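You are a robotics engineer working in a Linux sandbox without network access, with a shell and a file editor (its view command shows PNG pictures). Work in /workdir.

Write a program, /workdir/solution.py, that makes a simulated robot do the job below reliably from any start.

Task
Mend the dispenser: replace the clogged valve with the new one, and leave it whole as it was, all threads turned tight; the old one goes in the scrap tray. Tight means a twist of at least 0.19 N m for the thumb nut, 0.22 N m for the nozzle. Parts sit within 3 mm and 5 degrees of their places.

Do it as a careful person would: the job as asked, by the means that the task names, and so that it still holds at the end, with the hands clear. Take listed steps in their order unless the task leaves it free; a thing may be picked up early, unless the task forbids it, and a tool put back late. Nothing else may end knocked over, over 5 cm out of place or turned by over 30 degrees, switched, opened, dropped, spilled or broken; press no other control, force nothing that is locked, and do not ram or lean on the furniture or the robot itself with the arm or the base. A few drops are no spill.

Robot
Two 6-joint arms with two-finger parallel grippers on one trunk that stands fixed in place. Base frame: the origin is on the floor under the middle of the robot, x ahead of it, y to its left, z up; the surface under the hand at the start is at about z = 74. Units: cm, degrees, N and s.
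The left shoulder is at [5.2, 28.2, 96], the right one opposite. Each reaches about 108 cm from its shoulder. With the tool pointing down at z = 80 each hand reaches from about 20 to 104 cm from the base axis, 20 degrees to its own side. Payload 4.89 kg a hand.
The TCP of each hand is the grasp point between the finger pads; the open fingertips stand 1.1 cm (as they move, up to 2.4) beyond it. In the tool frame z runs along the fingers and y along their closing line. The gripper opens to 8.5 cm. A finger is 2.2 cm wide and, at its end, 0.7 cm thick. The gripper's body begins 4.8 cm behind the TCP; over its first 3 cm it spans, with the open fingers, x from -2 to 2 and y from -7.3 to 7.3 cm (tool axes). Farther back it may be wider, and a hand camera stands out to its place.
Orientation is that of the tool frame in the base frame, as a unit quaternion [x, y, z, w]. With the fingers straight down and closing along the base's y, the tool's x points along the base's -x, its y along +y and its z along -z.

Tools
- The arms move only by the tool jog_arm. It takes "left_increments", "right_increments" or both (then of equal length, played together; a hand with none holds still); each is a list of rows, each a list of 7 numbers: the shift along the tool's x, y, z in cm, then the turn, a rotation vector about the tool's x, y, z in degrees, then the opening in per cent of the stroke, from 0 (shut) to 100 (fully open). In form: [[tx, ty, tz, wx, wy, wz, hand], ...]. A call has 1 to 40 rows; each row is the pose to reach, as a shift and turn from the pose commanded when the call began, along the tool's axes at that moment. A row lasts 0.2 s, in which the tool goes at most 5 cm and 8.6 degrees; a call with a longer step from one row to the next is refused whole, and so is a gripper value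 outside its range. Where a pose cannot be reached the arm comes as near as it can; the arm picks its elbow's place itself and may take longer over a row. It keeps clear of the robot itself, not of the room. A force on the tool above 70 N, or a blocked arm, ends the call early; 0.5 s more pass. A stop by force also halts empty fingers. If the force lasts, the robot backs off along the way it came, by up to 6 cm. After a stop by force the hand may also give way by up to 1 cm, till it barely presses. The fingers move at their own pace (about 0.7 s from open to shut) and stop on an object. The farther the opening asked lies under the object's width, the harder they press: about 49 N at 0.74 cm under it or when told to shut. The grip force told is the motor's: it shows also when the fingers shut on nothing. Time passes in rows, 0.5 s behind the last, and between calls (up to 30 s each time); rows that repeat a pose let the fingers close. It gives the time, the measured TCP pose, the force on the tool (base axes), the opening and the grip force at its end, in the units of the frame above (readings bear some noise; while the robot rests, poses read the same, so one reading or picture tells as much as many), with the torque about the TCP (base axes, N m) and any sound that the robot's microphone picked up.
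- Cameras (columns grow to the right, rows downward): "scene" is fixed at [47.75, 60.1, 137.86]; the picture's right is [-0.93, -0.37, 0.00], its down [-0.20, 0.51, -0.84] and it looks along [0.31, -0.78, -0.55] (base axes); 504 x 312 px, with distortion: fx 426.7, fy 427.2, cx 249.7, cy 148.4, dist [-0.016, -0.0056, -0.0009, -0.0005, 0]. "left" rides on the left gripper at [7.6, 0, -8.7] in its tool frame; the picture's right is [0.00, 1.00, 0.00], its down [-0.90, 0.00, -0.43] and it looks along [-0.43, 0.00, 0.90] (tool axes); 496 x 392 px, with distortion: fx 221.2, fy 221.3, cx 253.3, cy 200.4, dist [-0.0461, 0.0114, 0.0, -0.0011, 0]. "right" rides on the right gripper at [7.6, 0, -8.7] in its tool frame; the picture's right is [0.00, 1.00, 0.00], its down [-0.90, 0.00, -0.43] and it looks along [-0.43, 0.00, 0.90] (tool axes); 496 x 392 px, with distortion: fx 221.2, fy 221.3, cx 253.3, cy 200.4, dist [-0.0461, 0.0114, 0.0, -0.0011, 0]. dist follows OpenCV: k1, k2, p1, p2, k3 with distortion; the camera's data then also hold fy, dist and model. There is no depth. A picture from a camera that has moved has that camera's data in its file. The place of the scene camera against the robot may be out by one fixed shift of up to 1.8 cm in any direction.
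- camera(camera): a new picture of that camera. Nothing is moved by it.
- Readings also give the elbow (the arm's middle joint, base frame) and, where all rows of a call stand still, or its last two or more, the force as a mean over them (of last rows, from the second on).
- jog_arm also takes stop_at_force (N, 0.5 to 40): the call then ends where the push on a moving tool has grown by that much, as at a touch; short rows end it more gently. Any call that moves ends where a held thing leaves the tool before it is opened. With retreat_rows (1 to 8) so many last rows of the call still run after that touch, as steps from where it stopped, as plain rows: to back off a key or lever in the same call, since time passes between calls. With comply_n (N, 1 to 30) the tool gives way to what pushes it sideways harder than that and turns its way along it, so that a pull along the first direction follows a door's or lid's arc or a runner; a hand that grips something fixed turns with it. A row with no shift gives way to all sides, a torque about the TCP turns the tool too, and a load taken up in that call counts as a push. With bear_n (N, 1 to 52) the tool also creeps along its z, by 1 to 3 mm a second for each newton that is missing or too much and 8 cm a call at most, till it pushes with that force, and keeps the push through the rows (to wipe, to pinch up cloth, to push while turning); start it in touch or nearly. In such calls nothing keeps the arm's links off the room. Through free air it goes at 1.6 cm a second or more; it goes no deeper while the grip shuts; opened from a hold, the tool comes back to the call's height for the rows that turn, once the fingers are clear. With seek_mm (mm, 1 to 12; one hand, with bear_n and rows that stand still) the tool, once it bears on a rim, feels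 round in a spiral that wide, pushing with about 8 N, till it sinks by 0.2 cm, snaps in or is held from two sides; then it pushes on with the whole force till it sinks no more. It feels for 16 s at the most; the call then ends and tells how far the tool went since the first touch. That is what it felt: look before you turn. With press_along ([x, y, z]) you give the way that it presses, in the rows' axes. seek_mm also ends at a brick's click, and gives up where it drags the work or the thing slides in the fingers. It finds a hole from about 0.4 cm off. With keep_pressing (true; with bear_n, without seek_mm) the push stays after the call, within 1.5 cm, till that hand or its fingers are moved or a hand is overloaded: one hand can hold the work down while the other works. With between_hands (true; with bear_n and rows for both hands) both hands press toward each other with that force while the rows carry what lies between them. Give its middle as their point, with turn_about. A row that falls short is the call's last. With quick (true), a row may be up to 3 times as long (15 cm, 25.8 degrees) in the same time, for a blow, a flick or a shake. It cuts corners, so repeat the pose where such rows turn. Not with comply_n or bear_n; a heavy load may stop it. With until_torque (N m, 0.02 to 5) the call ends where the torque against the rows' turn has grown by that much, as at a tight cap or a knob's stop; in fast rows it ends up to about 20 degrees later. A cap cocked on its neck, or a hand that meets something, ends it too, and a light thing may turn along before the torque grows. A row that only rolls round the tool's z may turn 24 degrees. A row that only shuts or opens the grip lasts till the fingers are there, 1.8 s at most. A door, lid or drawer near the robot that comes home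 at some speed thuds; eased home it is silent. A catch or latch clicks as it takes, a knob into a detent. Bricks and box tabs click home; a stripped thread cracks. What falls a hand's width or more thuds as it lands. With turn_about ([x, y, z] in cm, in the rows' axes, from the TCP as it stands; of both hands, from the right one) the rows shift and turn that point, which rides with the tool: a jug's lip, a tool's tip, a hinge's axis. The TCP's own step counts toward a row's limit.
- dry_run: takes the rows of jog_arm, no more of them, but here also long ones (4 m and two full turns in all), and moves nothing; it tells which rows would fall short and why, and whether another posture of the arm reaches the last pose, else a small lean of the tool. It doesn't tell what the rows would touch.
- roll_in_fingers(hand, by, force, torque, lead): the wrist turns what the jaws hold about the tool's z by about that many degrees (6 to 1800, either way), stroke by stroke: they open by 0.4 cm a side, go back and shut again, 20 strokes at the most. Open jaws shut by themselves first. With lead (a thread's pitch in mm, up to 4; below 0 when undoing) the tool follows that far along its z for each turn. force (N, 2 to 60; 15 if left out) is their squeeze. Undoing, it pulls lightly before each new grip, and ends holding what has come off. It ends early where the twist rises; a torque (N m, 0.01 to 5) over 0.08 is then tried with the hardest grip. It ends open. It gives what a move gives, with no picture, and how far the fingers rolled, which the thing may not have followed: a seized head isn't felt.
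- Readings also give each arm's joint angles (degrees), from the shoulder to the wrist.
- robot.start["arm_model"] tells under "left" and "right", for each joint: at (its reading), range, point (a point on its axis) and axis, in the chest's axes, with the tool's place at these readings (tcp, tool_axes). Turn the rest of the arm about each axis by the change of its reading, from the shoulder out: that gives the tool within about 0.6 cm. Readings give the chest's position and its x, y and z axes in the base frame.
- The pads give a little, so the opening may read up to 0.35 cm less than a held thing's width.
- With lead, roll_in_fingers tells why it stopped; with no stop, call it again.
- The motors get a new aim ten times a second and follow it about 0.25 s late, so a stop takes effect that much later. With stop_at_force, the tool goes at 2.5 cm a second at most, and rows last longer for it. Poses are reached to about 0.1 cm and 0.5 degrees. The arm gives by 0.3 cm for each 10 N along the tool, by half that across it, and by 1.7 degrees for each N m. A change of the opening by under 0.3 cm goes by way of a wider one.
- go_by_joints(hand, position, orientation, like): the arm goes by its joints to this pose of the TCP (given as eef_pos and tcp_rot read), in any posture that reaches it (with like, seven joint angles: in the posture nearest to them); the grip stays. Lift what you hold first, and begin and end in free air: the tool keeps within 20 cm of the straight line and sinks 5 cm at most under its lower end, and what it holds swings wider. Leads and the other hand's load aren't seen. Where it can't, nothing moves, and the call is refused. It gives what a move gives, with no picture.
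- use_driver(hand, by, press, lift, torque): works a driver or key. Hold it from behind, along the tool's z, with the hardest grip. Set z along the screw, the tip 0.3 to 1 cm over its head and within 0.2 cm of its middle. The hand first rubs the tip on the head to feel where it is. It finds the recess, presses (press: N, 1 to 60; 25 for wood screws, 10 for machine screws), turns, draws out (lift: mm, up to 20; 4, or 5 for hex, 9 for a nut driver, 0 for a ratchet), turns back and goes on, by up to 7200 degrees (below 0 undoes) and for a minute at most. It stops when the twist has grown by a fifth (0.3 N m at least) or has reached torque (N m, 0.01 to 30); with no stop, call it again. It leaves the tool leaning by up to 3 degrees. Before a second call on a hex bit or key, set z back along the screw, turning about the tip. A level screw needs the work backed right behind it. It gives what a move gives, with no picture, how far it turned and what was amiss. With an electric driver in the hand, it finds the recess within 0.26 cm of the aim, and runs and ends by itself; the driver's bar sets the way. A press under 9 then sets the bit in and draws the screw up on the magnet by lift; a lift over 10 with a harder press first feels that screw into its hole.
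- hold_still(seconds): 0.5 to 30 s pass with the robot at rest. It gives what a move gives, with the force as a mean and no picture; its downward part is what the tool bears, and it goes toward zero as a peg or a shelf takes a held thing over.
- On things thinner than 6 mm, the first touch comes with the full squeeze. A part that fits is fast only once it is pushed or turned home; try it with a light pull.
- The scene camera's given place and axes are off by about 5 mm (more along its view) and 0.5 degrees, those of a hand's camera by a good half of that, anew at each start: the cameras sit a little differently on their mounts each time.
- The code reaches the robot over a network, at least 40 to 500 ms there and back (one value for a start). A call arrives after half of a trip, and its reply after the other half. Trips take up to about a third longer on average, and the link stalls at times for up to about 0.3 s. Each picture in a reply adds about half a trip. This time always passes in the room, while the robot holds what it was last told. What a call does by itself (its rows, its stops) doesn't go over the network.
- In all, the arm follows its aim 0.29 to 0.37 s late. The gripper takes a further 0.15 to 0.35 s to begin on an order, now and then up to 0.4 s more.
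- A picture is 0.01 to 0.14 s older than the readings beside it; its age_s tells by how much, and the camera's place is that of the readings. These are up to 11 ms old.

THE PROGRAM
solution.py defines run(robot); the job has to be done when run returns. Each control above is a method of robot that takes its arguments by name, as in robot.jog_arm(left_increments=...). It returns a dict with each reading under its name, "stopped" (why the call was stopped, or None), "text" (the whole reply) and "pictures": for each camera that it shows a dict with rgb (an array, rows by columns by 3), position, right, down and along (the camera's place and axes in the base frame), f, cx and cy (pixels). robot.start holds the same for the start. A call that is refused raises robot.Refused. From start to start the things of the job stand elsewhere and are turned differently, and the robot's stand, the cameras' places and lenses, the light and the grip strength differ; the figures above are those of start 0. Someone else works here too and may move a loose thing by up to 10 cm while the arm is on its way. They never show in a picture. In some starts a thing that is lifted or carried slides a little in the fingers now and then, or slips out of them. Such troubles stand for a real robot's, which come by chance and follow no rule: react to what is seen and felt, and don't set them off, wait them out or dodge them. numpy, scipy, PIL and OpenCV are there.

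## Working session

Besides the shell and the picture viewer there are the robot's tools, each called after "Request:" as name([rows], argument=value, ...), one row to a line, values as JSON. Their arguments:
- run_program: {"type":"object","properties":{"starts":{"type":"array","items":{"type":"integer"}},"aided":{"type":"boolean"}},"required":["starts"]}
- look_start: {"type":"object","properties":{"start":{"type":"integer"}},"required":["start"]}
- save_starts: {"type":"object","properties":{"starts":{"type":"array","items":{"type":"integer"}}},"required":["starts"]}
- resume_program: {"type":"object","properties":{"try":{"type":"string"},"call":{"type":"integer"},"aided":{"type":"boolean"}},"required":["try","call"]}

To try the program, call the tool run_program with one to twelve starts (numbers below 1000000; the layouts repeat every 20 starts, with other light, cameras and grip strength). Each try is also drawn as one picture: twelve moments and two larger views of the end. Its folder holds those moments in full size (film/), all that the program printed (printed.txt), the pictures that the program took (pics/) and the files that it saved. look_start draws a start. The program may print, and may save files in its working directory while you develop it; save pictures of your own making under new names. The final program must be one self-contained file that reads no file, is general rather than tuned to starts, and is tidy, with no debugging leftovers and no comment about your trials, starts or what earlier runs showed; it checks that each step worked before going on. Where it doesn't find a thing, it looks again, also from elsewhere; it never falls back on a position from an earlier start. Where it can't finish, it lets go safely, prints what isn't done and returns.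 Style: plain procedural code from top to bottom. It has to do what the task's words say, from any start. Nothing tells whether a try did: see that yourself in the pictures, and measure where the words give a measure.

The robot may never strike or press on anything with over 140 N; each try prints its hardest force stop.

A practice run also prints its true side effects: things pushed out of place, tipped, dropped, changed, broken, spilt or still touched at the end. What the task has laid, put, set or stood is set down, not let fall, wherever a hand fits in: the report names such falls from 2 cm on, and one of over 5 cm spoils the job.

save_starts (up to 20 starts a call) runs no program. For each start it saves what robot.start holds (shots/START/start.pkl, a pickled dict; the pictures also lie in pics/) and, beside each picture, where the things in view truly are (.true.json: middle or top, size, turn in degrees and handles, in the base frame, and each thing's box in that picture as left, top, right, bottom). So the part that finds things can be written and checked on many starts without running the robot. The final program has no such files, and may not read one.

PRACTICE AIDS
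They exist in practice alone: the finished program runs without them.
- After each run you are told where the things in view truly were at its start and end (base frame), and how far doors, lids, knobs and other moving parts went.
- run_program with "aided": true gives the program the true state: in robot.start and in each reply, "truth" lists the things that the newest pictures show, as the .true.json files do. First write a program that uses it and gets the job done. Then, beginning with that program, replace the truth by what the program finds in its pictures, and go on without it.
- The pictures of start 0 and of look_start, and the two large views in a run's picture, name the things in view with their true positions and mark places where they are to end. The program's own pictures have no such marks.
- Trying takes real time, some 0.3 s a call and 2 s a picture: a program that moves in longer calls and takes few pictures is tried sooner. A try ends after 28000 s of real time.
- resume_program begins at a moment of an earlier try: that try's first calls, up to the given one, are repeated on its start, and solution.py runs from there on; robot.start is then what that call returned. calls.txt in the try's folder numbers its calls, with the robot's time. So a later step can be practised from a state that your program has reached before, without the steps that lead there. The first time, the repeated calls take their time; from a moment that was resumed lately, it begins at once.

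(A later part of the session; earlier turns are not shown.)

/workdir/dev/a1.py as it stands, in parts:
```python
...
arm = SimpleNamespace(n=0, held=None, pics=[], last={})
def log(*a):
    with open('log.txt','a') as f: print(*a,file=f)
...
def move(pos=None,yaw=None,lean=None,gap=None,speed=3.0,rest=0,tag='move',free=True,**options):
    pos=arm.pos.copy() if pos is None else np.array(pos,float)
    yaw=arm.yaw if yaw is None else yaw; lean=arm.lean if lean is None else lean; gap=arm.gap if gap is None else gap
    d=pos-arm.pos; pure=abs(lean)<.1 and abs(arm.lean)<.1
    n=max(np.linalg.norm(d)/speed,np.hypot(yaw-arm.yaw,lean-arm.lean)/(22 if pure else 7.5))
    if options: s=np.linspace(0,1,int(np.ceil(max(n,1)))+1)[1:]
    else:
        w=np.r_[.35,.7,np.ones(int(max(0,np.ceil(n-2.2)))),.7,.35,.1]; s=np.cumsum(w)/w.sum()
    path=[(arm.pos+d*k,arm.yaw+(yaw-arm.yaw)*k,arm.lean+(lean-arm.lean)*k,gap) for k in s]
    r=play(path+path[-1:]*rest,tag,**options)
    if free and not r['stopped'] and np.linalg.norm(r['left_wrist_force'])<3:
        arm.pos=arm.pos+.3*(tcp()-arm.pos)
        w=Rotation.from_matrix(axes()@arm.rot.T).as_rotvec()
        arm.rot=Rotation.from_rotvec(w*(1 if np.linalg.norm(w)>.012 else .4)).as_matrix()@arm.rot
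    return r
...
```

Request:
run_program(starts=[7,0], aided=true)

```text
start 7: the program crashed; ended at 19 s after 13 calls; force stops 0; side effects: none; picture: runs/012_start7/film.png
truly, at the start (base frame, cm): new valve middle [63.6, 19.9, 76.1], turned 138.0 degrees; clamp plate middle [68.0, 0.0, 82.0], turned -90.0 degrees; thumb nut middle [68.0, 6.4, 83.1], turned -90.0 degrees; thumb nut middle [68.0, -6.4, 83.1], turned -90.0 degrees; nozzle middle [68.0, 0.0, 85.3], turned -90.0 degrees; scrap top [72.5, -23.5, 74.4], turned -88.0 degrees; scrap tray middle [72.5, -23.5, 75.4], turned -88.0 degrees; green plug middle [51.5, -43.1, 74.9], turned 0.0 degrees; brown plug middle [58.0, -43.1, 74.9], turned 0.0 degrees; red plug middle [64.5, -43.1, 74.9], turned 0.0 degrees; yellow plug middle [71.0, -43.1, 74.9], turned 0.0 degrees
truly, at the end (base frame, cm): new valve middle [63.6, 19.9, 76.1], turned 138.0 degrees; clamp plate middle [68.0, 0.0, 82.0], turned -90.0 degrees; thumb nut middle [68.0, 6.4, 83.1], turned -90.0 degrees; thumb nut middle [68.0, -6.4, 83.1], turned -90.0 degrees; nozzle middle [68.0, 0.0, 85.3], turned -90.0 degrees; scrap top [72.5, -23.5, 74.4], turned -88.0 degrees; leaflet middle [95.6, 1.3, 87.3], turned -79.0 degrees; scrap tray middle [72.5, -23.5, 75.4], turned -88.0 degrees; green plug middle [51.5, -43.1, 74.9], turned 0.0 degrees
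Traceback (most recent call last):
  File "solution.py", line 186, in run
    guarded('nozzle',lambda:off('nozzle',D,spots[0]))
    ~~~~~~~^^^^^^^^^^^^^^^^^^^^^^^^^^^^^^^^^^^^^^^^^^
  File "solution.py", line 175, in guarded
    try: f()
         ~^^
  File "solution.py", line 186, in <lambda>
    guarded('nozzle',lambda:off('nozzle',D,spots[0]))
                            ~~~^^^^^^^^^^^^^^^^^^^^^
  File "solution.py", line 180, in off
    if 'lead' in P: unscrew(name,xy)
                    ~~~~~~~^^^^^^^^^
  File "solution.py", line 103, in unscrew
    move(at(xy,HIGH),gap=8.5); look('on '+name); move(at(xy,z+3.5),yaw=-166-j1(),gap=P['w']+1.4); press(at(xy,z))
                                                 ~~~~^^^^^^^^^^^^^^^^^^^^^^^^^^^^^^^^^^^^^^^^^^^
  File "solution.py", line 73, in move
    r=play(path+path[-1:]*rest,tag,**options)
  File "solution.py", line 50, in play
    r=arm.robot.jog_arm(left_increments=rows,**options)
Refused: row 2 steps farther than a row can; nothing moved

start 0: the program crashed; ended at 18 s after 13 calls; force stops 0; side effects: none; picture: runs/012_start0/film.png
truly, at the start (base frame, cm): new valve middle [93.3, 17.1, 76.1], turned 40.0 degrees; clamp plate middle [73.0, 0.0, 82.0], turned -90.0 degrees; thumb nut middle [73.0, 6.4, 83.1], turned -90.0 degrees; thumb nut middle [73.0, -6.4, 83.1], turned -90.0 degrees; nozzle middle [73.0, 0.0, 85.3], turned -90.0 degrees; scrap top [82.8, -15.6, 74.4], turned -55.0 degrees; brown plug middle [63.0, -43.1, 74.9], turned 0.0 degrees; red plug middle [69.5, -43.1, 74.9], turned 0.0 degrees; green plug middle [56.5, -43.1, 74.9], turned 0.0 degrees; yellow plug middle [76.0, -43.1, 74.9], turned 0.0 degrees; scrap tray middle [82.8, -15.6, 75.4], turned -55.0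 degrees
truly, at the end (base frame, cm): new valve middle [93.3, 17.1, 76.1], turned 40.0 degrees; clamp plate middle [73.0, 0.0, 82.0], turned -90.0 degrees; thumb nut middle [73.0, 6.4, 83.1], turned -90.0 degrees; thumb nut middle [73.0, -6.4, 83.1], turned -90.0 degrees; nozzle middle [73.0, 0.0, 85.3], turned -90.0 degrees; scrap top [82.8, -15.6, 74.4], turned -55.0 degrees; scrap tray middle [82.8, -15.6, 75.4], turned -55.0 degrees; leaflet middle [104.1, -10.0, 87.3], turned -99.0 degrees; green plug middle [56.5, -43.1, 74.9], turned 0.0 degrees
Traceback (most recent call last):
  File "solution.py", line 186, in run
    guarded('nozzle',lambda:off('nozzle',D,spots[0]))
    ~~~~~~~^^^^^^^^^^^^^^^^^^^^^^^^^^^^^^^^^^^^^^^^^^
  File "solution.py", line 175, in guarded
    try: f()
         ~^^
  File "solution.py", line 186, in <lambda>
    guarded('nozzle',lambda:off('nozzle',D,spots[0]))
                            ~~~^^^^^^^^^^^^^^^^^^^^^
  File "solution.py", line 180, in off
    if 'lead' in P: unscrew(name,xy)
                    ~~~~~~~^^^^^^^^^
  File "solution.py", line 103, in unscrew
    move(at(xy,HIGH),gap=8.5); look('on '+name); move(at(xy,z+3.5),yaw=-166-j1(),gap=P['w']+1.4); press(at(xy,z))
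                                                 ~~~~^^^^^^^^^^^^^^^^^^^^^^^^^^^^^^^^^^^^^^^^^^^
  File "solution.py", line 73, in move
    r=play(path+path[-1:]*rest,tag,**options)
  File "solution.py", line 50, in play
    r=arm.robot.jog_arm(left_increments=rows,**options)
Refused: row 2 steps farther than a row can; nothing moved
```

```bash
cd /workdir; for d in runs/012*; do echo == $d; grep -E '^   |seek|roll|tighten|still|first|insert' $d/log.txt | sed -E "s/'size': \[[^]]*\], //; s/, 'foot_top_z.*//; s/stopped in row/row/; s/\(left hand\)//" | cut -c1-230; done
```

```text
== runs/012_start0
== runs/012_start7
```

```bash
cd /workdir; python3 - <<'EOF'
s=open('dev/a1.py').read()
s=s.replace("""    d=pos-arm.pos; pure=abs(lean)<.1 and abs(arm.lean)<.1
""","""    d=pos-arm.pos; pure=abs(lean)<.1 and abs(arm.lean)<.1
    if pure and abs(yaw-arm.yaw)>60 and np.linalg.norm(d)>.3: move(yaw=yaw,gap=gap); d=pos-arm.pos
    pure=pure and np.linalg.norm(d)<=.3
""")
open('dev/a1.py','w').write(s)
EOF
cp dev/a1.py solution.py; cat > dev/lg.sh <<'EOF'
#!/bin/bash
# usage: lg.sh runprefix pattern width
for d in /workdir/runs/$1*; do echo == $(basename $d); grep -E "$2" $d/log.txt | sed -E "s/'size': \[[^]]*\], //g; s/, 'foot_top_z[^}]*//g; s/stopped in row/row/; s/\(left hand\)//; s/the force on the tool changed by[a-z ;]*/FORCE /; s/the torque grew[a-z ;]*/TORQUE /; s/'(name|centre)': //g; s/ +/ /g" | cut -c1-${3:-200}; done
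EOF
chmod +x dev/lg.sh
```

```text
(no output)
```

Request:
run_program(starts=[7,0], aided=true)

```text
start 7: the program ran to its end; ended at 344 s after 127 calls; force stops 0; side effects: none; picture: runs/013_start7/film.png
truly, at the start (base frame, cm): new valve middle [63.6, 19.9, 76.1], turned 138.0 degrees; clamp plate middle [68.0, 0.0, 82.0], turned -90.0 degrees; thumb nut middle [68.0, 6.4, 83.1], turned -90.0 degrees; thumb nut middle [68.0, -6.4, 83.1], turned -90.0 degrees; nozzle middle [68.0, 0.0, 85.3], turned -90.0 degrees; scrap top [72.5, -23.5, 74.4], turned -88.0 degrees; scrap tray middle [72.5, -23.5, 75.4], turned -88.0 degrees; green plug middle [51.5, -43.1, 74.9], turned 0.0 degrees; brown plug middle [58.0, -43.1, 74.9], turned 0.0 degrees; red plug middle [64.5, -43.1, 74.9], turned 0.0 degrees; yellow plug middle [71.0, -43.1, 74.9], turned 0.0 degrees
truly, at the end (base frame, cm): new valve middle [63.6, 19.9, 76.1], turned 138.0 degrees; clamp plate middle [68.0, 0.0, 82.0], turned -90.0 degrees; diffuser middle [53.9, -7.1, 74.9], turned -90.0 degrees; thumb nut middle [53.9, 0.0, 74.7], turned -72.0 degrees; thumb nut middle [68.0, -6.4, 83.7], turned 63.0 degrees; nozzle middle [54.0, -14.0, 76.9], turned 44.0 degrees; scrap top [72.5, -23.5, 74.4], turned -88.0 degrees; leaflet middle [95.6, 1.3, 87.3], turned -79.0 degrees; scrap tray middle [72.5, -23.5, 75.4], turned -88.0 degrees; green plug middle [51.5, -43.1, 74.9], turned 0.0 degrees
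gave up

start 0: the program crashed; ended at 427 s after 189 calls; force stops 0; side effects: dh syrup is still touched; picture: runs/013_start0/film.png
truly, at the start (base frame, cm): new valve middle [93.3, 17.1, 76.1], turned 40.0 degrees; clamp plate middle [73.0, 0.0, 82.0], turned -90.0 degrees; thumb nut middle [73.0, 6.4, 83.1], turned -90.0 degrees; thumb nut middle [73.0, -6.4, 83.1], turned -90.0 degrees; nozzle middle [73.0, 0.0, 85.3], turned -90.0 degrees; scrap top [82.8, -15.6, 74.4], turned -55.0 degrees; brown plug middle [63.0, -43.1, 74.9], turned 0.0 degrees; red plug middle [69.5, -43.1, 74.9], turned 0.0 degrees; green plug middle [56.5, -43.1, 74.9], turned 0.0 degrees; yellow plug middle [76.0, -43.1, 74.9], turned 0.0 degrees; scrap tray middle [82.8, -15.6, 75.4], turned -55.0 degrees
truly, at the end (base frame, cm): water valve middle [73.0, -3.2, 79.5], turned -90.0 degrees; new valve middle [92.9, 16.9, 90.2], turned 39.0 degrees; clamp plate middle [60.0, -25.0, 74.4], turned -90.0 degrees; diffuser middle [59.1, -7.0, 74.9], turned -90.0 degrees; thumb nut middle [59.1, 0.0, 74.7], turned -73.0 degrees; thumb nut middle [59.1, 7.0, 74.7], turned -73.0 degrees; nozzle middle [59.0, -14.0, 76.9], turned 44.0 degrees; clogged valve middle [83.4, -16.0, 76.5], turned -37.0 degrees; scrap top [82.8, -15.6, 74.4], turned -55.0 degrees; leaflet middle [104.1, -10.0, 87.3], turned -99.0 degrees; scrap tray middle [82.8, -15.6, 75.4], turned -55.0 degrees; green plug middle [56.5, -43.1, 74.9], turned 0.0 degrees
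Traceback (most recent call last):
  File "solution.py", line 210, in run
    guarded('new valve',lambda:on('new valve',V,D+[0,3.2],-90))
    ~~~~~~~^^^^^^^^^^^^^^^^^^^^^^^^^^^^^^^^^^^^^^^^^^^^^^^^^^^^
  File "solution.py", line 177, in guarded
    try: f()
         ~^^
  File "solution.py", line 210, in <lambda>
    guarded('new valve',lambda:on('new valve',V,D+[0,3.2],-90))
                               ~~^^^^^^^^^^^^^^^^^^^^^^^^^^^^^
  File "solution.py", line 209, in on
    else: insert(name,xy,yaw,0); leave(name)
          ~~~~~~^^^^^^^^^^^^^^^
  File "solution.py", line 131, in insert
    move(at(xy,HIGH),yaw=yaw); look('over '+name); move(at(xy,z0+1.2)); look('above '+name)
    ~~~~^^^^^^^^^^^^^^^^^^^^^
  File "solution.py", line 75, in move
    r=play(path+path[-1:]*rest,tag,**options)
  File "solution.py", line 50, in play
    r=arm.robot.jog_arm(left_increments=rows,**options)
Refused: row 1 steps farther than a row can; nothing moved
```

```bash
cd /workdir; dev/lg.sh 013 '^   |seek|roll|tighten|still|first|insert' 220
```

```text
== 013_start0
 LAID {'nozzle', [59.0, -14.0, 76.9], 'yaw': 44.0, 'tilt': 0}
 LAID {'diffuser', [59.1, -7.0, 74.9], 'yaw': -90.0, 'tilt': 0}
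 LAID {'thumb nut', [59.1, 0.0, 74.7], 'yaw': -73.0, 'tilt': 0}
 LAID {'thumb nut', [59.1, 7.0, 74.7], 'yaw': -73.0, 'tilt': 0}
 LAID {'clamp plate', [60.0, -25.0, 74.4], 'yaw': -90.0, 'tilt': 0}
 SCRAP {'clogged valve', [83.4, -16.0, 76.5], 'yaw': -37.0, 'tilt': 0} [ 82.8 -15.6]
== 013_start7
 LAID {'nozzle', [54.0, -14.0, 76.9], 'yaw': 44.0, 'tilt': 0}
 LAID {'diffuser', [53.9, -7.1, 74.9], 'yaw': -90.0, 'tilt': 0}
 LAID {'thumb nut', [53.9, 0.0, 74.7], 'yaw': -72.0, 'tilt': 0}
 LOST thumb nut
 LIES [{'thumb nut', [53.9, 0.0, 74.7], 'yaw': -72.0, 'tilt': 0}, {'thumb nut', [68.0, -6.4, 83.7], 'yaw': 63.0, 'tilt': 0}]
```

```bash
cd /workdir; dev/lg.sh 013_start7 'INHAND|pull|LOST' 200 | tail -42;  dev/lg.sh 013_start0 '.' 200 | tail -32
```

```text
== 013_start7
18 pull 35.0 [68.01 -0.02 85.18] y142 e [-0.02 -0. -0.26] F [1.1, -4.3, -6.1] Tz -0.06 g 3.93 43.3 
21 pull 47.0 [68.05 -0. 85.29] y142 e [ 0.02 0.02 -0.29] F [-0.5, -1.0, -8.6] Tz -0.01 g 3.89 38.0 
24 pull 59.4 [68.01 -0.02 85.67] y142 e [-0.02 -0. -0.04] F [0.1, 0.2, -0.2] Tz 0.01 g 3.89 34.2 
25 fingers 60.8 [68.01 -0.02 85.66] y142 e [-0.02 -0. -0.05] F [-0.6, -0.2, -0.4] Tz 0.01 g 3.89 43.5 INHAND nozzle [-0.02 -0.01 -0.34] tilt 0 yaw 45
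26 lift 63.2 [68.04 -0.03 89.5 ] y142 e [ 0.01 -0.01 0. ] F [0.3, 0.7, -0.6] Tz -0.03 g 3.89 42.9 INHAND nozzle [-0.05 0. -0.3 ] tilt 0 yaw 45
27 lift 65.0 [68.01 -0.08 93.01] y142 e [-0.02 -0.06 0.01] F [-0.5, 0.2, 0.7] Tz -0.02 g 3.89 43.7 INHAND nozzle [-0.06 -0.06 -0.29] tilt 0 yaw 45
29 move 68.0 [68.04 0.05 92.96] y0 e [ 0.01 0.09 -0.04] F [1.1, -0.5, 0.2] Tz 0.0 g 3.89 43.2 INHAND nozzle [ 0.04 -0.05 -0.34] tilt 0 yaw 44
30 move 70.8 [ 54. -13.89 93.11] y0 e [0. 0.11 0.11] F [-0.1, 0.6, 0.6] Tz 0.0 g 3.89 43.2 INHAND nozzle [ 0. -0.01 -0.29] tilt 0 yaw 44
32 move 73.5 [ 53.93 -13.99 78.11] y0 e [-0.07 0.01 0.01] F [-0.1, -0.9, -0.5] Tz 0.01 g 3.89 42.8 INHAND nozzle [ 0.03 -0.01 -0.39] tilt 0 yaw 44
33 press 75.7 [ 54.05 -14.07 76.59] y0 e [ 0.06 -0.07 0. ] F [1.0, 0.4, 0.5] Tz 0.01 g 3.89 43.5 row 8 : FORCE INHAND nozzle [-0.05 -0.03 -0.31] tilt 0 yaw 44
43 fingers 94.2 [68.04 -0.03 85.1 ] y0 e [ 0.03 -0.03 0.07] F [0.8, -0.6, 2.9] Tz -0.01 g 2.79 43.7 INHAND diffuser [0.05 0.04 1.8 ] tilt 0 yaw -90
44 lift 96.8 [68.06 -0.01 89.49] y0 e [ 0.05 -0.01 -0.01] F [-0.2, 0.3, 0.7] Tz -0.01 g 2.79 43.6 INHAND diffuser [0.06 0.02 1.79] tilt 0 yaw -90
45 lift 98.6 [67.97 0.06 93.04] y0 e [-0.04 0.06 0.04] F [1.4, 0.2, 0.3] Tz -0.03 g 2.79 44.1 INHAND diffuser [0.07 0.05 1.74] tilt 0 yaw -90
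47 move 101.4 [53.99 -6.92 92.93] y0 e [-0.01 0.08 -0.07] F [0.8, -0.6, -1.3] Tz 0.03 g 2.79 43.9 INHAND diffuser [0.1 0.03 1.73] tilt 0 yaw -90
49 move 104.1 [54.02 -6.91 78.02] y0 e [ 0.02 0.09 -0.08] F [0.6, 0.2, -0.2] Tz 0.01 g 2.79 43.9 INHAND diffuser [0.03 0. 1.72] tilt 0 yaw -90
50 press 106.2 [53.98 -7.03 76.72] y0 e [-0.02 -0.04 0. ] F [0.7, 0.4, 0.4] Tz -0.01 g 2.79 44.1 row 7 : FORCE INHAND diffuser [0.09 0.02 1.72] tilt 0 yaw -90
62 pull 132.3 [67.98 6.43 85.17] y147 e [-0.01 0.02 -0.32] F [-0.7, -0.2, -5.5] Tz 0.02 g 2.59 44.2 
65 pull 144.9 [67.98 6.41 85.22] y147 e [-0.01 0. -0.36] F [-2.6, -0.1, -6.2] Tz -0.01 g 2.55 43.1 
68 pull 157.8 [67.96 6.41 85.29] y147 e [-0.03 0. -0.39] F [1.1, 2.0, -9.0] Tz 0.06 g 2.55 42.7 
71 pull 170.8 [67.94 6.42 85.37] y147 e [-0.05 0.01 -0.4 ] F [-0.3, -0.1, -7.9] Tz 0.0 g 2.53 34.0 
74 pull 184.1 [67.98 6.43 85.51] y147 e [-0.01 0.02 -0.35] F [2.3, 3.0, -3.6] Tz -0.03 g 2.53 34.3 
77 pull 197.2 [67.98 6.4 85.52] y147 e [-0.01 -0.01 -0.43] F [0.5, 0.0, -9.6] Tz 0.02 g 2.53 37.9 
80 pull 211.3 [67.94 6.41 85.94] y147 e [-0.05 0. -0.1 ] F [0.6, 0.5, -0.3] Tz 0.01 g 2.53 42.5 
81 fingers 212.7 [67.94 6.41 85.94] y147 e [-0.05 0. -0.1 ] F [-0.5, 0.1, -0.9] Tz 0.01 g 2.53 42.7 INHAND thumb nut [ 0.05 -0.03 1.94] tilt 0 yaw -72
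82 lift 214.5 [67.96 6.42 87.44] y147 e [-0.03 0.01 -0.1 ] F [0.1, -0.1, -0.4] Tz 0.01 g 2.53 42.9 INHAND thumb nut [ 0.04 -0.01 1.94] tilt 0 yaw -72
83 lift 216.3 [67.86 6.46 92.87] y147 e [-0.13 0.05 -0.13] F [-0.3, -0.5, -0.7] Tz 0.02 g 2.53 42.7 INHAND thumb nut [0.07 0.02 1.97] tilt 0 yaw -72
85 move 219.4 [67.97 6.51 92.89] y0 e [ 0.02 0.09 -0.07] F [0.1, 0.2, -0.2] Tz 0.01 g 2.53 42.6 INHAND thumb nut [ 0.07 -0.01 1.99] tilt 0 yaw -72
86 move 221.8 [54. -0.11 92.99] y0 e [ 0. -0.11 -0.01] F [0.3, 0.1, -1.1] Tz 0.02 g 2.53 43.1 INHAND thumb nut [0. 0.01 1.99] tilt 0 yaw -72
88 move 224.4 [54.04 -0.04 78.17] y0 e [ 0.04 -0.04 -0.03] F [0.5, -0.4, -0.3] Tz 0.04 g 2.53 42.5 INHAND thumb nut [0.04 0.04 1.97] tilt 0 yaw -72
89 press 226.6 [53.95 -0. 76.71] y0 e [-0.05 0. 0. ] F [0.9, 0.5, 0.9] Tz -0.01 g 2.53 42.6 row 8 : FORCE INHAND thumb nut [ 0.05 -0. 2.01] tilt 0 yaw -72
101 pull 252.5 [67.98 -6.39 85.17] y138 e [-0.04 0. -0.32] F [0.7, -3.3, -6.6] Tz 0.04 g 2.52 44.0 
104 pull 265.1 [68.01 -6.4 85.28] y138 e [-0.01 -0.01 -0.3 ] F [4.1, -5.0, -6.4] Tz -0.01 g 2.52 42.5 
107 pull 278.0 [68.01 -6.41 85.38] y138 e [-0.01 -0.02 -0.3 ] F [0.4, -0.3, -5.3] Tz 0.04 g 2.52 42.7 
110 pull 290.6 [68.01 -6.41 85.43] y138 e [-0.01 -0.02 -0.34] F [1.2, -3.0, -6.9] Tz 0.04 g 2.52 42.2 
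113 pull 303.2 [68.02 -6.41 85.52] y138 e [ 0. -0.02 -0.34] F [-0.5, -0.8, -7.9] Tz 0.01 g 2.55 42.2 
116 pull 316.3 [68.03 -6.42 85.61] y138 e [ 0.01 -0.03 -0.34] F [-0.3, -0.1, -8.6] Tz 0.03 g 2.55 42.9 
119 pull 329.6 [68.01 -6.36 85.92] y138 e [-0.01 0.03 -0.12] F [0.2, -2.8, -0.9] Tz -0.02 g 2.55 43.3 
120 fingers 331.0 [68.01 -6.36 85.93] y138 e [-0.01 0.03 -0.11] F [-0.3, -2.6, -1.3] Tz 0.0 g 2.55 43.0 INHAND thumb nut [-0.05 -0.05 1.93] tilt 0 yaw -66
121 lift 333.6 [67.99 -6.27 87.55] y138 e [-0.03 0.12 0. ] F [0.4, 0.0, 0.2] Tz 0.01 g 0.0 35.6 row 5 : the held thing left the tool; the commanded p INHAND thumb nut [0.09 0.08 3.85] tilt 0 yaw -75
 LOST thumb nut
149 fingers 366.5 [ 60.02 -25.03 93.05] y-90 e [ 0.01 -0.02 0.03] F [0.1, 0.1, 0.5] Tz 0.01 g 8.48 0.0 
 LAID {'clamp plate', [60.0, -25.0, 74.4], 'yaw': -90.0, 'tilt': 0}
151 move 368.8 [ 60.03 -25.03 93.05] y0 e [ 0.02 -0.02 0.03] F [0.2, -0.1, 0.1] Tz 0.04 g 8.48 0.0 
152 move 372.2 [ 70. 0.01 109.98] y0 e [ 0. 0.01 -0.02] F [0.2, -0.1, -0.2] Tz -0.01 g 8.48 0.0 
154 move 374.4 [ 70.03 0.02 110.02] y-90 e [0.03 0.02 0.03] F [0.3, -0.6, -1.0] Tz 0.0 g 8.48 0.0 
155 move 377.0 [72.94 3.21 93.02] y-90 e [-0.06 0.01 0.02] F [-0.4, -0.4, 0.1] Tz -0.01 g 8.48 0.1 
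157 move 379.0 [72.91 3.21 85.46] y-90 e [-0.09 0.01 0.01] F [-0.8, -0.6, 0.2] Tz 0.0 g 3.67 0.1 
158 press 381.9 [72.98 3.2 82.18] y-90 e [-0.02 0. -0.07] F [-0.6, -0.1, 0.0] Tz 0.05 g 3.67 0.0 
159 fingers 383.7 [72.98 3.2 82.19] y-90 e [-0.01 0. -0.04] F [-0.1, -0.4, 0.3] Tz -0.03 g 2.18 48.5 
160 fingers 385.0 [72.98 3.2 82.19] y-90 e [-0.01 0. -0.04] F [0.1, -0.3, -0.1] Tz 0.0 g 2.18 49.2 INHAND clogged valve [-0. 0.02 2.69] tilt 0 yaw 0
161 lift 387.1 [73.03 3.2 85. ] y-90 e [0.04 0. 0.05] F [-0.2, -0.3, -0.5] Tz -0.01 g 2.18 48.7 INHAND clogged valve [-0. -0.03 2.7 ] tilt 0 yaw 0
162 lift 389.0 [73.07 3.22 93.01] y-90 e [0.08 0.02 0.01] F [-0.2, -0.2, -0.3] Tz 0.03 g 2.18 49.3 INHAND clogged valve [0.08 0.03 2.71] tilt 0 yaw 0
164 move 391.0 [73.03 3.18 93.02] y-37 e [ 0.01 -0.03 0.02] F [-0.2, 1.2, 0.1] Tz -0.01 g 2.18 48.8 INHAND clogged valve [ 0.03 -0. 2.72] tilt 0 yaw -0
165 move 393.7 [ 82.78 -15.61 92.99] y-37 e [-0.02 -0.01 -0.01] F [0.5, 0.3, -1.0] Tz 0.0 g 2.18 48.9 INHAND clogged valve [0.04 0.04 2.73] tilt 19 yaw -0
167 move 395.5 [ 82.77 -15.61 93.02] y-37 e [-0.02 -0.01 0.02] F [0.0, 0.6, -0.7] Tz -0.03 g 2.18 49.0 INHAND clogged valve [0.04 0.04 2.76] tilt 19 yaw -0
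168 move 397.2 [ 82.77 -15.61 93.02] y-37 e [-0.03 -0.01 0.02] F [-0.6, -0.8, -0.5] Tz 0.0 g 2.18 49.1 INHAND clogged valve [0.04 0.04 2.76] tilt 19 yaw -0
170 move 399.4 [ 82.05 -15. 80.66] y-37 e [ 0.05 0. -0.04] F [0.2, 0.2, 0.1] Tz 0.01 g 2.18 49.2 INHAND clogged valve [ 0.08 -0.01 2.69] tilt 20 yaw -0
171 press 401.5 [ 82.05 -14.98 79.25] y-37 e [ 0.04 0.02 -0. ] F [-0.4, -0.1, 1.3] Tz -0.01 g 2.18 48.3 row 7 : FORCE INHAND clogged valve [-0.01 0.03 2.71] tilt 20 yaw -0
172 fingers 403.2 [ 82.05 -14.98 79.25] y-37 e [ 0.04 0.02 -0. ] F [-0.9, 0.2, -0.5] Tz 0.02 g 4.05 0.0 
173 move 405.5 [ 82.02 -14.93 92.96] y-37 e [ 0.02 0.07 -0.04] F [-1.0, 0.7, 0.1] Tz 0.0 g 4.05 0.0 
174 fingers 407.3 [ 82.01 -14.92 92.98] y-37 e [ 0. 0.06 -0.01] F [-0.2, -0.1, 0.0] Tz -0.03 g 8.52 0.0 
 SCRAP {'clogged valve', [83.4, -16.0, 76.5], 'yaw': -37.0, 'tilt': 0} [ 82.8 -15.6]
176 move 409.9 [73.11 0.04 92.94] y-37 e [ 0.11 0.04 -0.06] F [0.3, -0.4, 0.4] Tz 0.01 g 8.52 0.1 
177 move 412.8 [92.28 16.3 92.95] y0 e [-1.02 -0.8 -0.05] F [0.5, 0.4, -0.6] Tz 0.02 g 8.52 0.2 ['left hand out of reach, approached as far as the arm can: row 11 (row 11: joint 3 at its end (1 is at 
179 move 414.9 [92.54 16.59 83.89] y0 e [-0.76 -0.51 0.04] F [-0.7, 0.1, 0.6] Tz -0.01 g 4.22 0.0 
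181 move 416.7 [92.83 16.69 80.36] y0 e [-0.47 -0.41 0.01] F [0.3, -0.1, 0.9] Tz 0.02 g 4.22 0.0 
182 press 418.5 [92.95 16.84 78.84] y0 e [-0.35 -0.26 -0.01] F [-0.8, 0.2, -0.2] Tz 0.01 g 4.22 0.1 
183 fingers 420.4 [92.88 16.81 78.87] y0 e [-0.31 -0.21 0.02] F [0.4, -1.2, 1.3] Tz 0.03 g 2.22 49.1 
184 fingers 421.7 [92.88 16.82 78.87] y0 e [-0.31 -0.2 0.02] F [-0.7, -0.6, 2.0] Tz -0.01 g 2.22 48.7 INHAND new valve [-0.31 -0.02 2.77] tilt 0 yaw 39
185 lift 423.4 [92.97 16.84 80.31] y0 e [-0.22 -0.18 -0.04] F [-0.8, -0.3, -0.4] Tz 0.04 g 2.22 49.5 INHAND new valve [-0.24 -0.04 2.81] tilt 0 yaw 39
186 lift 425.8 [92.6 16.9 92.95] y0 e [-0.59 -0.12 -0.05] F [0.2, -0.1, 0.5] Tz -0.02 g 2.22 48.7 INHAND new valve [-0.28 0.01 2.75] tilt 0 yaw 39
188 move 426.9 [92.61 16.92 92.95] y-90 e [-0.41 -0.07 -0.03] F [1.3, 0.7, 0.0] Tz 0.02 g 2.22 49.1 ['left hand out of reach, approached as far as the arm can: row 1 (row 1: joint 3 at its end (1 is a
```

```bash
cd /workdir; ls; ls dev runs; cat dev/a1.py
```

```text
dev
pics
runs
shots
solution.py
start0
dev:
a1.py
base.py
e1.py
e10.py
e2.py
e3.py
e4.py
e5.py
e6.py
e7.py
e8.py
e9.py
lg.sh
mont.py

runs:
002_start15
003_start15
004_start15
005_start15
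005_start16
005_start3
005_start5
006_start15
007_start15
008_start15
009_start15
010_start15
011_start15
012_start0
012_start7
013_start0
013_start7
import pickle
from types import SimpleNamespace
import cv2
import numpy as np
from scipy.spatial.transform import Rotation
np.set_printoptions(suppress=True)
DOWN = np.diag([-1.0, 1.0, -1.0])
arm = SimpleNamespace(n=0, held=None, pics=[], last={})
def log(*a):
    with open('log.txt','a') as f: print(*a,file=f)
PARTS = {
 'nozzle': dict(w=4.0,h=5.8,hold=2.6,seat=8.4,top=12.4,lead=.15,tight=.36),
 'diffuser': dict(w=2.8,h=1.9,hold=2.6,seat=8.4,top=12.4),
 'thumb nut': dict(w=2.6,h=1.5,hold=2.7,seat=8.4,top=10.3,lead=.1,tight=.30),
 'clamp plate': dict(w=4.4,h=.8,hold=2.3,seat=7.6,top=12.4),
 'clogged valve': dict(w=2.2,h=4.2,hold=4.85,seat=3.4,top=5.6),
 'new valve': dict(w=2.2,h=4.2,hold=4.85,seat=3.4,top=5.6)}
T=74.0; HIGH=93.0
class Lost(Exception): pass
def turned(yaw, lean=0.0):
    return Rotation.from_euler('ZY', [yaw, lean], degrees=True).as_matrix() @ DOWN
def tcp(): return np.array(arm.now['left_eef_pos'],float)
def axes(): return Rotation.from_quat(arm.now['left_tcp_rot']).as_matrix()
def at(p,z): return np.array([p[0],p[1],z],float)
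def note(r,tag):
    arm.n+=1; arm.now=r
    extra=[l for l in r['text'].split('\n') if not l.startswith(('left_','right_','t:','chest','left joints','right joints','stopped'))]
    s=''
    if arm.held:
        c=[t for t in r['truth'] if t['name']==arm.held]
        if c:
            t=min(c,key=lambda t:np.linalg.norm(np.array(t['centre'])-tcp()))
            s='INHAND %s %s tilt %s yaw %.0f'%(arm.held,(axes().T@(np.array(t['centre'])-tcp())).round(2),t['tilt'],(t['yaw']-arm.yaw+180)%360-180)
    log(arm.n,tag,r['t'],tcp(),'y%.0f'%arm.yaw,'e',(tcp()-arm.pos).round(2),'F',r['left_wrist_force'],'Tz',r['left_ft_torque'][2],'g',r['left_finger_gap'],r['left_finger_force'],(r['stopped'] or '')[:75],extra or '',s)
    for t in r['truth']:
        if t['name'] in ('new valve','scrap tray','leaflet'):
            c=np.array(t['centre'])
            if t['name'] in arm.last and arm.held!=t['name'] and np.linalg.norm(c-arm.last[t['name']])>.8: log('   MOVED',t['name'],arm.last[t['name']],c,t['yaw'],t['tilt'])
            arm.last[t['name']]=c
def play(path,tag='',**options):
    rows=[]; prev=np.zeros(3)
    for pos,yaw,lean,gap in path:
        w=Rotation.from_matrix(arm.rot.T@turned(yaw,lean)).as_rotvec(degrees=True)
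        a=np.linalg.norm(w)
        if a>1e-6:
            w=min((w*(1+k*360/a) for k in (-1,0,1)),key=lambda v:np.linalg.norm(v-prev))
        prev=w
        rows.append([*map(float,arm.rot.T@(pos-arm.pos)),*map(float,w),float(np.clip(gap/8.5*100,0,100))])
    p0=arm.pos
    r=arm.robot.jog_arm(left_increments=rows,**options)
    arm.pos,arm.yaw,arm.lean,arm.gap=path[-1]; arm.pos=np.array(arm.pos,float); arm.rot=turned(arm.yaw,arm.lean)
    arm.now=r
    if r['stopped'] or 'bear_n' in options:
        d=arm.pos-p0
        if np.linalg.norm(d)>.3 and 'bear_n' not in options: arm.pos=p0+d*np.dot(tcp()-p0,d)/np.dot(d,d)
        elif 'bear_n' in options: arm.pos=tcp()
        else: arm.pos[2]=tcp()[2]
        y=np.degrees(np.arctan2(-axes()[0,1],axes()[1,1])); j=r['left_joint angles']
        y+=360*round((j[6]-j[0]-y)/360)
        if abs(y-arm.yaw)>1: arm.yaw=y; arm.rot=turned(arm.yaw,arm.lean)
    note(r,tag)
    if arm.held and ('left the tool' in (r['stopped'] or '') or r['left_finger_gap']<PARTS[arm.held]['w']-.5): raise Lost
    return r
def move(pos=None,yaw=None,lean=None,gap=None,speed=3.0,rest=0,tag='move',free=True,**options):
    pos=arm.pos.copy() if pos is None else np.array(pos,float)
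    yaw=arm.yaw if yaw is None else yaw; lean=arm.lean if lean is None else lean; gap=arm.gap if gap is None else gap
    d=pos-arm.pos; pure=abs(lean)<.1 and abs(arm.lean)<.1
    if pure and abs(yaw-arm.yaw)>60 and np.linalg.norm(d)>.3: move(yaw=yaw,gap=gap); d=pos-arm.pos
    pure=pure and np.linalg.norm(d)<=.3
    n=max(np.linalg.norm(d)/speed,np.hypot(yaw-arm.yaw,lean-arm.lean)/(22 if pure else 7.5))
    if options: s=np.linspace(0,1,int(np.ceil(max(n,1)))+1)[1:]
    else:
        w=np.r_[.35,.7,np.ones(int(max(0,np.ceil(n-2.2)))),.7,.35,.1]; s=np.cumsum(w)/w.sum()
    path=[(arm.pos+d*k,arm.yaw+(yaw-arm.yaw)*k,arm.lean+(lean-arm.lean)*k,gap) for k in s]
    r=play(path+path[-1:]*rest,tag,**options)
    if free and not r['stopped'] and np.linalg.norm(r['left_wrist_force'])<3:
        arm.pos=arm.pos+.3*(tcp()-arm.pos)
        w=Rotation.from_matrix(axes()@arm.rot.T).as_rotvec()
        arm.rot=Rotation.from_rotvec(w*(1 if np.linalg.norm(w)>.012 else .4)).as_matrix()@arm.rot
    return r
def fingers(gap,tag='fingers'): return play([(arm.pos,arm.yaw,arm.lean,gap)]*3,tag)
def press(pos,force=4,tag='press'): return move(pos,speed=.3,stop_at_force=force,tag=tag)['stopped'] is not None
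def look(tag):
    r=arm.robot.camera(camera='left'); arm.n+=1
    p=r['pictures']['left']
    pickle.dump(dict(pic=p,truth=r['truth'],tcp=tcp(),axes=axes(),gap=arm.now['left_finger_gap'],held=arm.held,tag=tag),open('s%03d_%s.pkl'%(arm.n,tag.replace(' ','')),'wb'))
    arm.truth=r['truth']; return p
def true(name,near,loose=False):
    c=[t for t in arm.truth if t['name']==name and not (loose and t['centre'][2]>80)]
    return min(c,key=lambda t:np.hypot(*(np.array(t['centre'])[:2]-near[:2])))
def j1(): return arm.now['left_joint angles'][0]
def stroke(name,way,z,squeeze,**options):
    P=PARTS[name]; o=P['w']+1; c=max(0,P['w']-squeeze)
    a,b=-166*way-j1(),166*way-j1()
    p=at(arm.pos,z); n=int(max(1,np.ceil(abs(a-arm.yaw)/23)))
    path=[(arm.pos,arm.yaw,0,o)]*2+[(arm.pos+(p-arm.pos)*k,arm.yaw+(a-arm.yaw)*k,0,o) for k in np.linspace(0,1,n+1)[1:]]+[(p,a,0,o)]*2+[(p,a,0,c)]*2
    play(path,'regrip')
    return play([(p+[0,0,way*k*P['lead']*332/360],a+(b-a)*k,0,c) for k in np.linspace(0,1,16)[1:]],'stroke',**options)
def is_free():
    p=arm.pos.copy(); z=tcp()[2]
    r=play([(p+[0,0,.15],arm.yaw,0,arm.gap)]+[(p+[0,0,.3],arm.yaw,0,arm.gap)]*4,'pull')
    return r['left_wrist_force'][2]>-3 and tcp()[2]-z>.15
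def unscrew(name,xy):
    P=PARTS[name]; z=T+P['seat']+P['hold']
    move(at(xy,HIGH),gap=8.5); look('on '+name); move(at(xy,z+3.5),yaw=-166-j1(),gap=P['w']+1.4); press(at(xy,z))
    for k in range(12):
        stroke(name,1,z+min(k*P['lead']*.92,.55),9 if k==0 else .8)
        if is_free(): return
def lift(name):
    P=PARTS[name]; arm.held=name; fingers(0)
    move(at(arm.pos,max(arm.pos[2]+1.5,T+P['top']+P['hold']+.5 if arm.pos[2]>81 else 0)),speed=.8,tag='lift',free=False); move(at(arm.pos,HIGH),tag='lift'); look('held '+name)
def set_down(name,xy,yaw=0,floor=0,lean=0):
    P=PARTS[name]; move(at(xy,HIGH),yaw=yaw); look('carry '+name); move(at(xy,T+floor+P['hold']+1.5),lean=lean); press(at(xy,T+floor+P['hold']-1),3)
    arm.held=None; fingers(P['w']+1.6); move(at(xy,HIGH),lean=0); fingers(8.5); look('laid '+name); log('   LAID',true(name,xy))
    arm.spot[name]=arm.spot.get(name,[])+[np.array(xy)]
def fetch(name,xy):
    P=PARTS[name]
    for k in range(4):
        move(at(xy,HIGH),yaw=0,gap=8.5); look('find '+name); t=true(name,xy,True)
        if np.hypot(*(np.array(t['centre'])[:2]-xy[:2]))>.6: log('   MOVED',name,xy,t)
        xy=np.array(t['centre'][:2]); yaw=0
        if t['tilt']>5: log('   TOPPLED',t); raise SystemExit
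        if name=='clamp plate': yaw=(t['yaw']+180)%180-180+0.0; yaw=yaw if yaw>-170 else yaw+180
        move(at(xy,T+P['hold']+5),yaw=yaw,gap=P['w']+2); look('near '+name); move(at(xy,T+P['hold']+1.5))
        if press(at(xy,T+P['hold'])): log('   BUMP'); move(at(xy,HIGH)); continue
        r=fingers(0)
        if abs(r['left_finger_gap']-P['w'])<.35: lift(name); return
        log('   MISSED'); fingers(P['w']+2); move(at(xy,HIGH))
def insert(name,xy,yaw,stop):
    P=PARTS[name]; z0=T+P['top']+P['hold']; z1=T+P['seat']+P['hold']+stop
    move(at(xy,HIGH),yaw=yaw); look('over '+name); move(at(xy,z0+1.2)); look('above '+name)
    for k in range(4):
        press(at(xy,z1-1),5,'insert')
        if tcp()[2]<z1+.45: return
        log('   BLOCKED',name,tcp()[2]-z1)
        play([(arm.pos,arm.yaw,0,arm.gap)]*2,'seek',bear_n=6,seek_mm=4); xy=tcp()[:2]
        if tcp()[2]<z1+.45: return
    log('   FAILED insert')
def leave(name):
    arm.held=None; fingers(PARTS[name]['w']+1.2); move(at(arm.pos,HIGH),speed=2); fingers(8.5); look('fitted '+name); log('   FITTED',true(name,arm.pos))
def screw(name,xy):
    P=PARTS[name]; insert(name,xy,166-j1(),.6 if name=='thumb nut' else .35)
    p=at(xy,arm.pos[2]-.1); a=arm.yaw
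    play([(p-[0,0,k*P['lead']*.92],a-332*k,0,0) for k in np.linspace(0,1,16)[1:]],'first',until_torque=.15)
    if is_free(): log('   NOT ENGAGED')
    arm.held=None
    z=T+P['seat']+P['hold']
    for k in range(9):
        r=stroke(name,-1,z+.15,.6,until_torque=.1)
        log('      ',true_now(name))
        if r['stopped']: break
    if name=='thumb nut' and xy[1]>arm.D[1]:
        r=arm.robot.roll_in_fingers(hand='left',by=90,torque=P['tight'],lead=P['lead']*10,force=25); note(r,'roll'); arm.pos=tcp(); arm.rot=axes(); j=r['left_joint angles']; arm.yaw=j[6]-j[0]; arm.gap=P['w']+1
        log('      ',true_now(name))
    else:
        if arm.yaw+j1()<-90:
            fingers(P['w']+1); move(yaw=0,free=False)
        fingers(0)
        for k in range(3):
            p=arm.pos; a=arm.yaw
            play([(p,a-1.5*k,0,0) for k in range(1,21)],'tighten',until_torque=P['tight']); log('      ',true_now(name))
            r=arm.robot.hold_still(seconds=.6); note(r,'still')
            if r['left_ft_torque'][2]>P['tight']*.8: break
    leave(name)
def true_now(name):
    arm.truth=arm.now['truth']; t=true(name,arm.pos); return t['centre'],t['yaw'],t['tilt']
def run(robot):
    arm.robot=robot; arm.now=robot.start; arm.pos=tcp(); arm.rot=axes(); arm.yaw=arm.lean=0.; arm.gap=8.5; arm.spot={}; arm.truth=robot.start['truth']
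    d=DOWN.T@(np.array([42,-58,115])-robot.start['right_eef_pos'])
    note(robot.jog_arm(right_increments=[[*map(float,d*k),0,0,0,100] for k in np.linspace(0,1,14)[1:]]),'right')
    move([60,8,112]); look('survey')
    D=arm.D=np.array(true('nozzle',arm.pos)['centre'][:2]); V=np.array(true('new valve',arm.pos)['centre'][:2])
    move(at(D,98)); look('disp'); move(yaw=-180); look('disp'); move(yaw=-90); look('disp'); move(yaw=0)
    spots=[D+[-14,y] for y in (-14,-7,0,7,14,21,-21)]; spots=[s for s in spots if np.linalg.norm(s-V)>8.5]
    L,R=D+[0,6.4],D+[0,-6.4]
    def guarded(name,f):
        try: f()
        except Lost:
            log('   LOST',name); arm.held=None; arm.robot.hold_still(seconds=2); arm.n+=1; move(at(arm.pos,HIGH+5),gap=8.5); look('lost '+name); move(at(D+[-3,0],110),yaw=0,lean=0); look('lost '+name); log('   LIES',[t for t in arm.truth if t['name']==name]); raise SystemExit
    def off(name,xy,spot,yaw=0):
        P=PARTS[name]
        if 'lead' in P: unscrew(name,xy)
        else:
            move(at(xy,HIGH),yaw=yaw,gap=8.5); look('on '+name); move(at(xy,T+P['top']+P['hold']+1),gap=P['w']+1.4); press(at(xy,T+P['seat']+P['hold'])); fingers(0)
        lift(name)
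        if spot is not None: set_down(name,spot,yaw)
    try:
        guarded('nozzle',lambda:off('nozzle',D,spots[0]))
        guarded('diffuser',lambda:off('diffuser',D,spots[1]))
        guarded('thumb nut',lambda:off('thumb nut',L,spots[2]))
        guarded('thumb nut',lambda:off('thumb nut',R,spots[3]))
        pp=D+[-13,-25]
        tray=np.array(true('scrap tray',D)['centre'][:2])
        if np.linalg.norm(tray-pp)<14: pp=D+[-18,-25]
        guarded('clamp plate',lambda:off('clamp plate',D,pp,-90))
        move(at(D+[-3,0],110),yaw=0); look('survey')
        def scrap():
            off('clogged valve',D+[0,3.2],None,-90)
            tray=np.array(true('scrap tray',D)['centre'][:2])
            for k in range(2):
                v=tray-[6,42]; rho=np.linalg.norm(v); yaw=np.degrees(np.arctan2(v[1],v[0])); lean=-np.degrees(np.arcsin(np.clip((rho-88)/24,0,.7)))
                move(yaw=yaw); move(at(tray,HIGH),lean=lean); look('tray'); tray=np.array(true('scrap tray',D)['centre'][:2])
            xy=tray-v/rho*3*np.sin(np.radians(-lean))
            move(at(xy,T+6.7)); press(at(xy,T+3),3); arm.held=None; fingers(4); move(at(xy,HIGH)); fingers(8.5); look('scrapped'); log('   SCRAP',true('clogged valve',xy),tray); move(at(D,HIGH),lean=0)
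        guarded('clogged valve',scrap)
        def on(name,src,xy,yaw):
            fetch(name,src)
            if 'lead' in PARTS[name]: screw(name,xy)
            else: insert(name,xy,yaw,0); leave(name)
        guarded('new valve',lambda:on('new valve',V,D+[0,3.2],-90))
        guarded('clamp plate',lambda:on('clamp plate',pp,D,-90))
        guarded('thumb nut',lambda:on('thumb nut',spots[3],L,0))
        guarded('thumb nut',lambda:on('thumb nut',spots[2],R,0))
        guarded('diffuser',lambda:on('diffuser',spots[1],D,0))
        guarded('nozzle',lambda:on('nozzle',spots[0],D,0))
        move(at(D+[-3,0],110),yaw=0); look('survey')
        print('done')
    except SystemExit: print('gave up')
```

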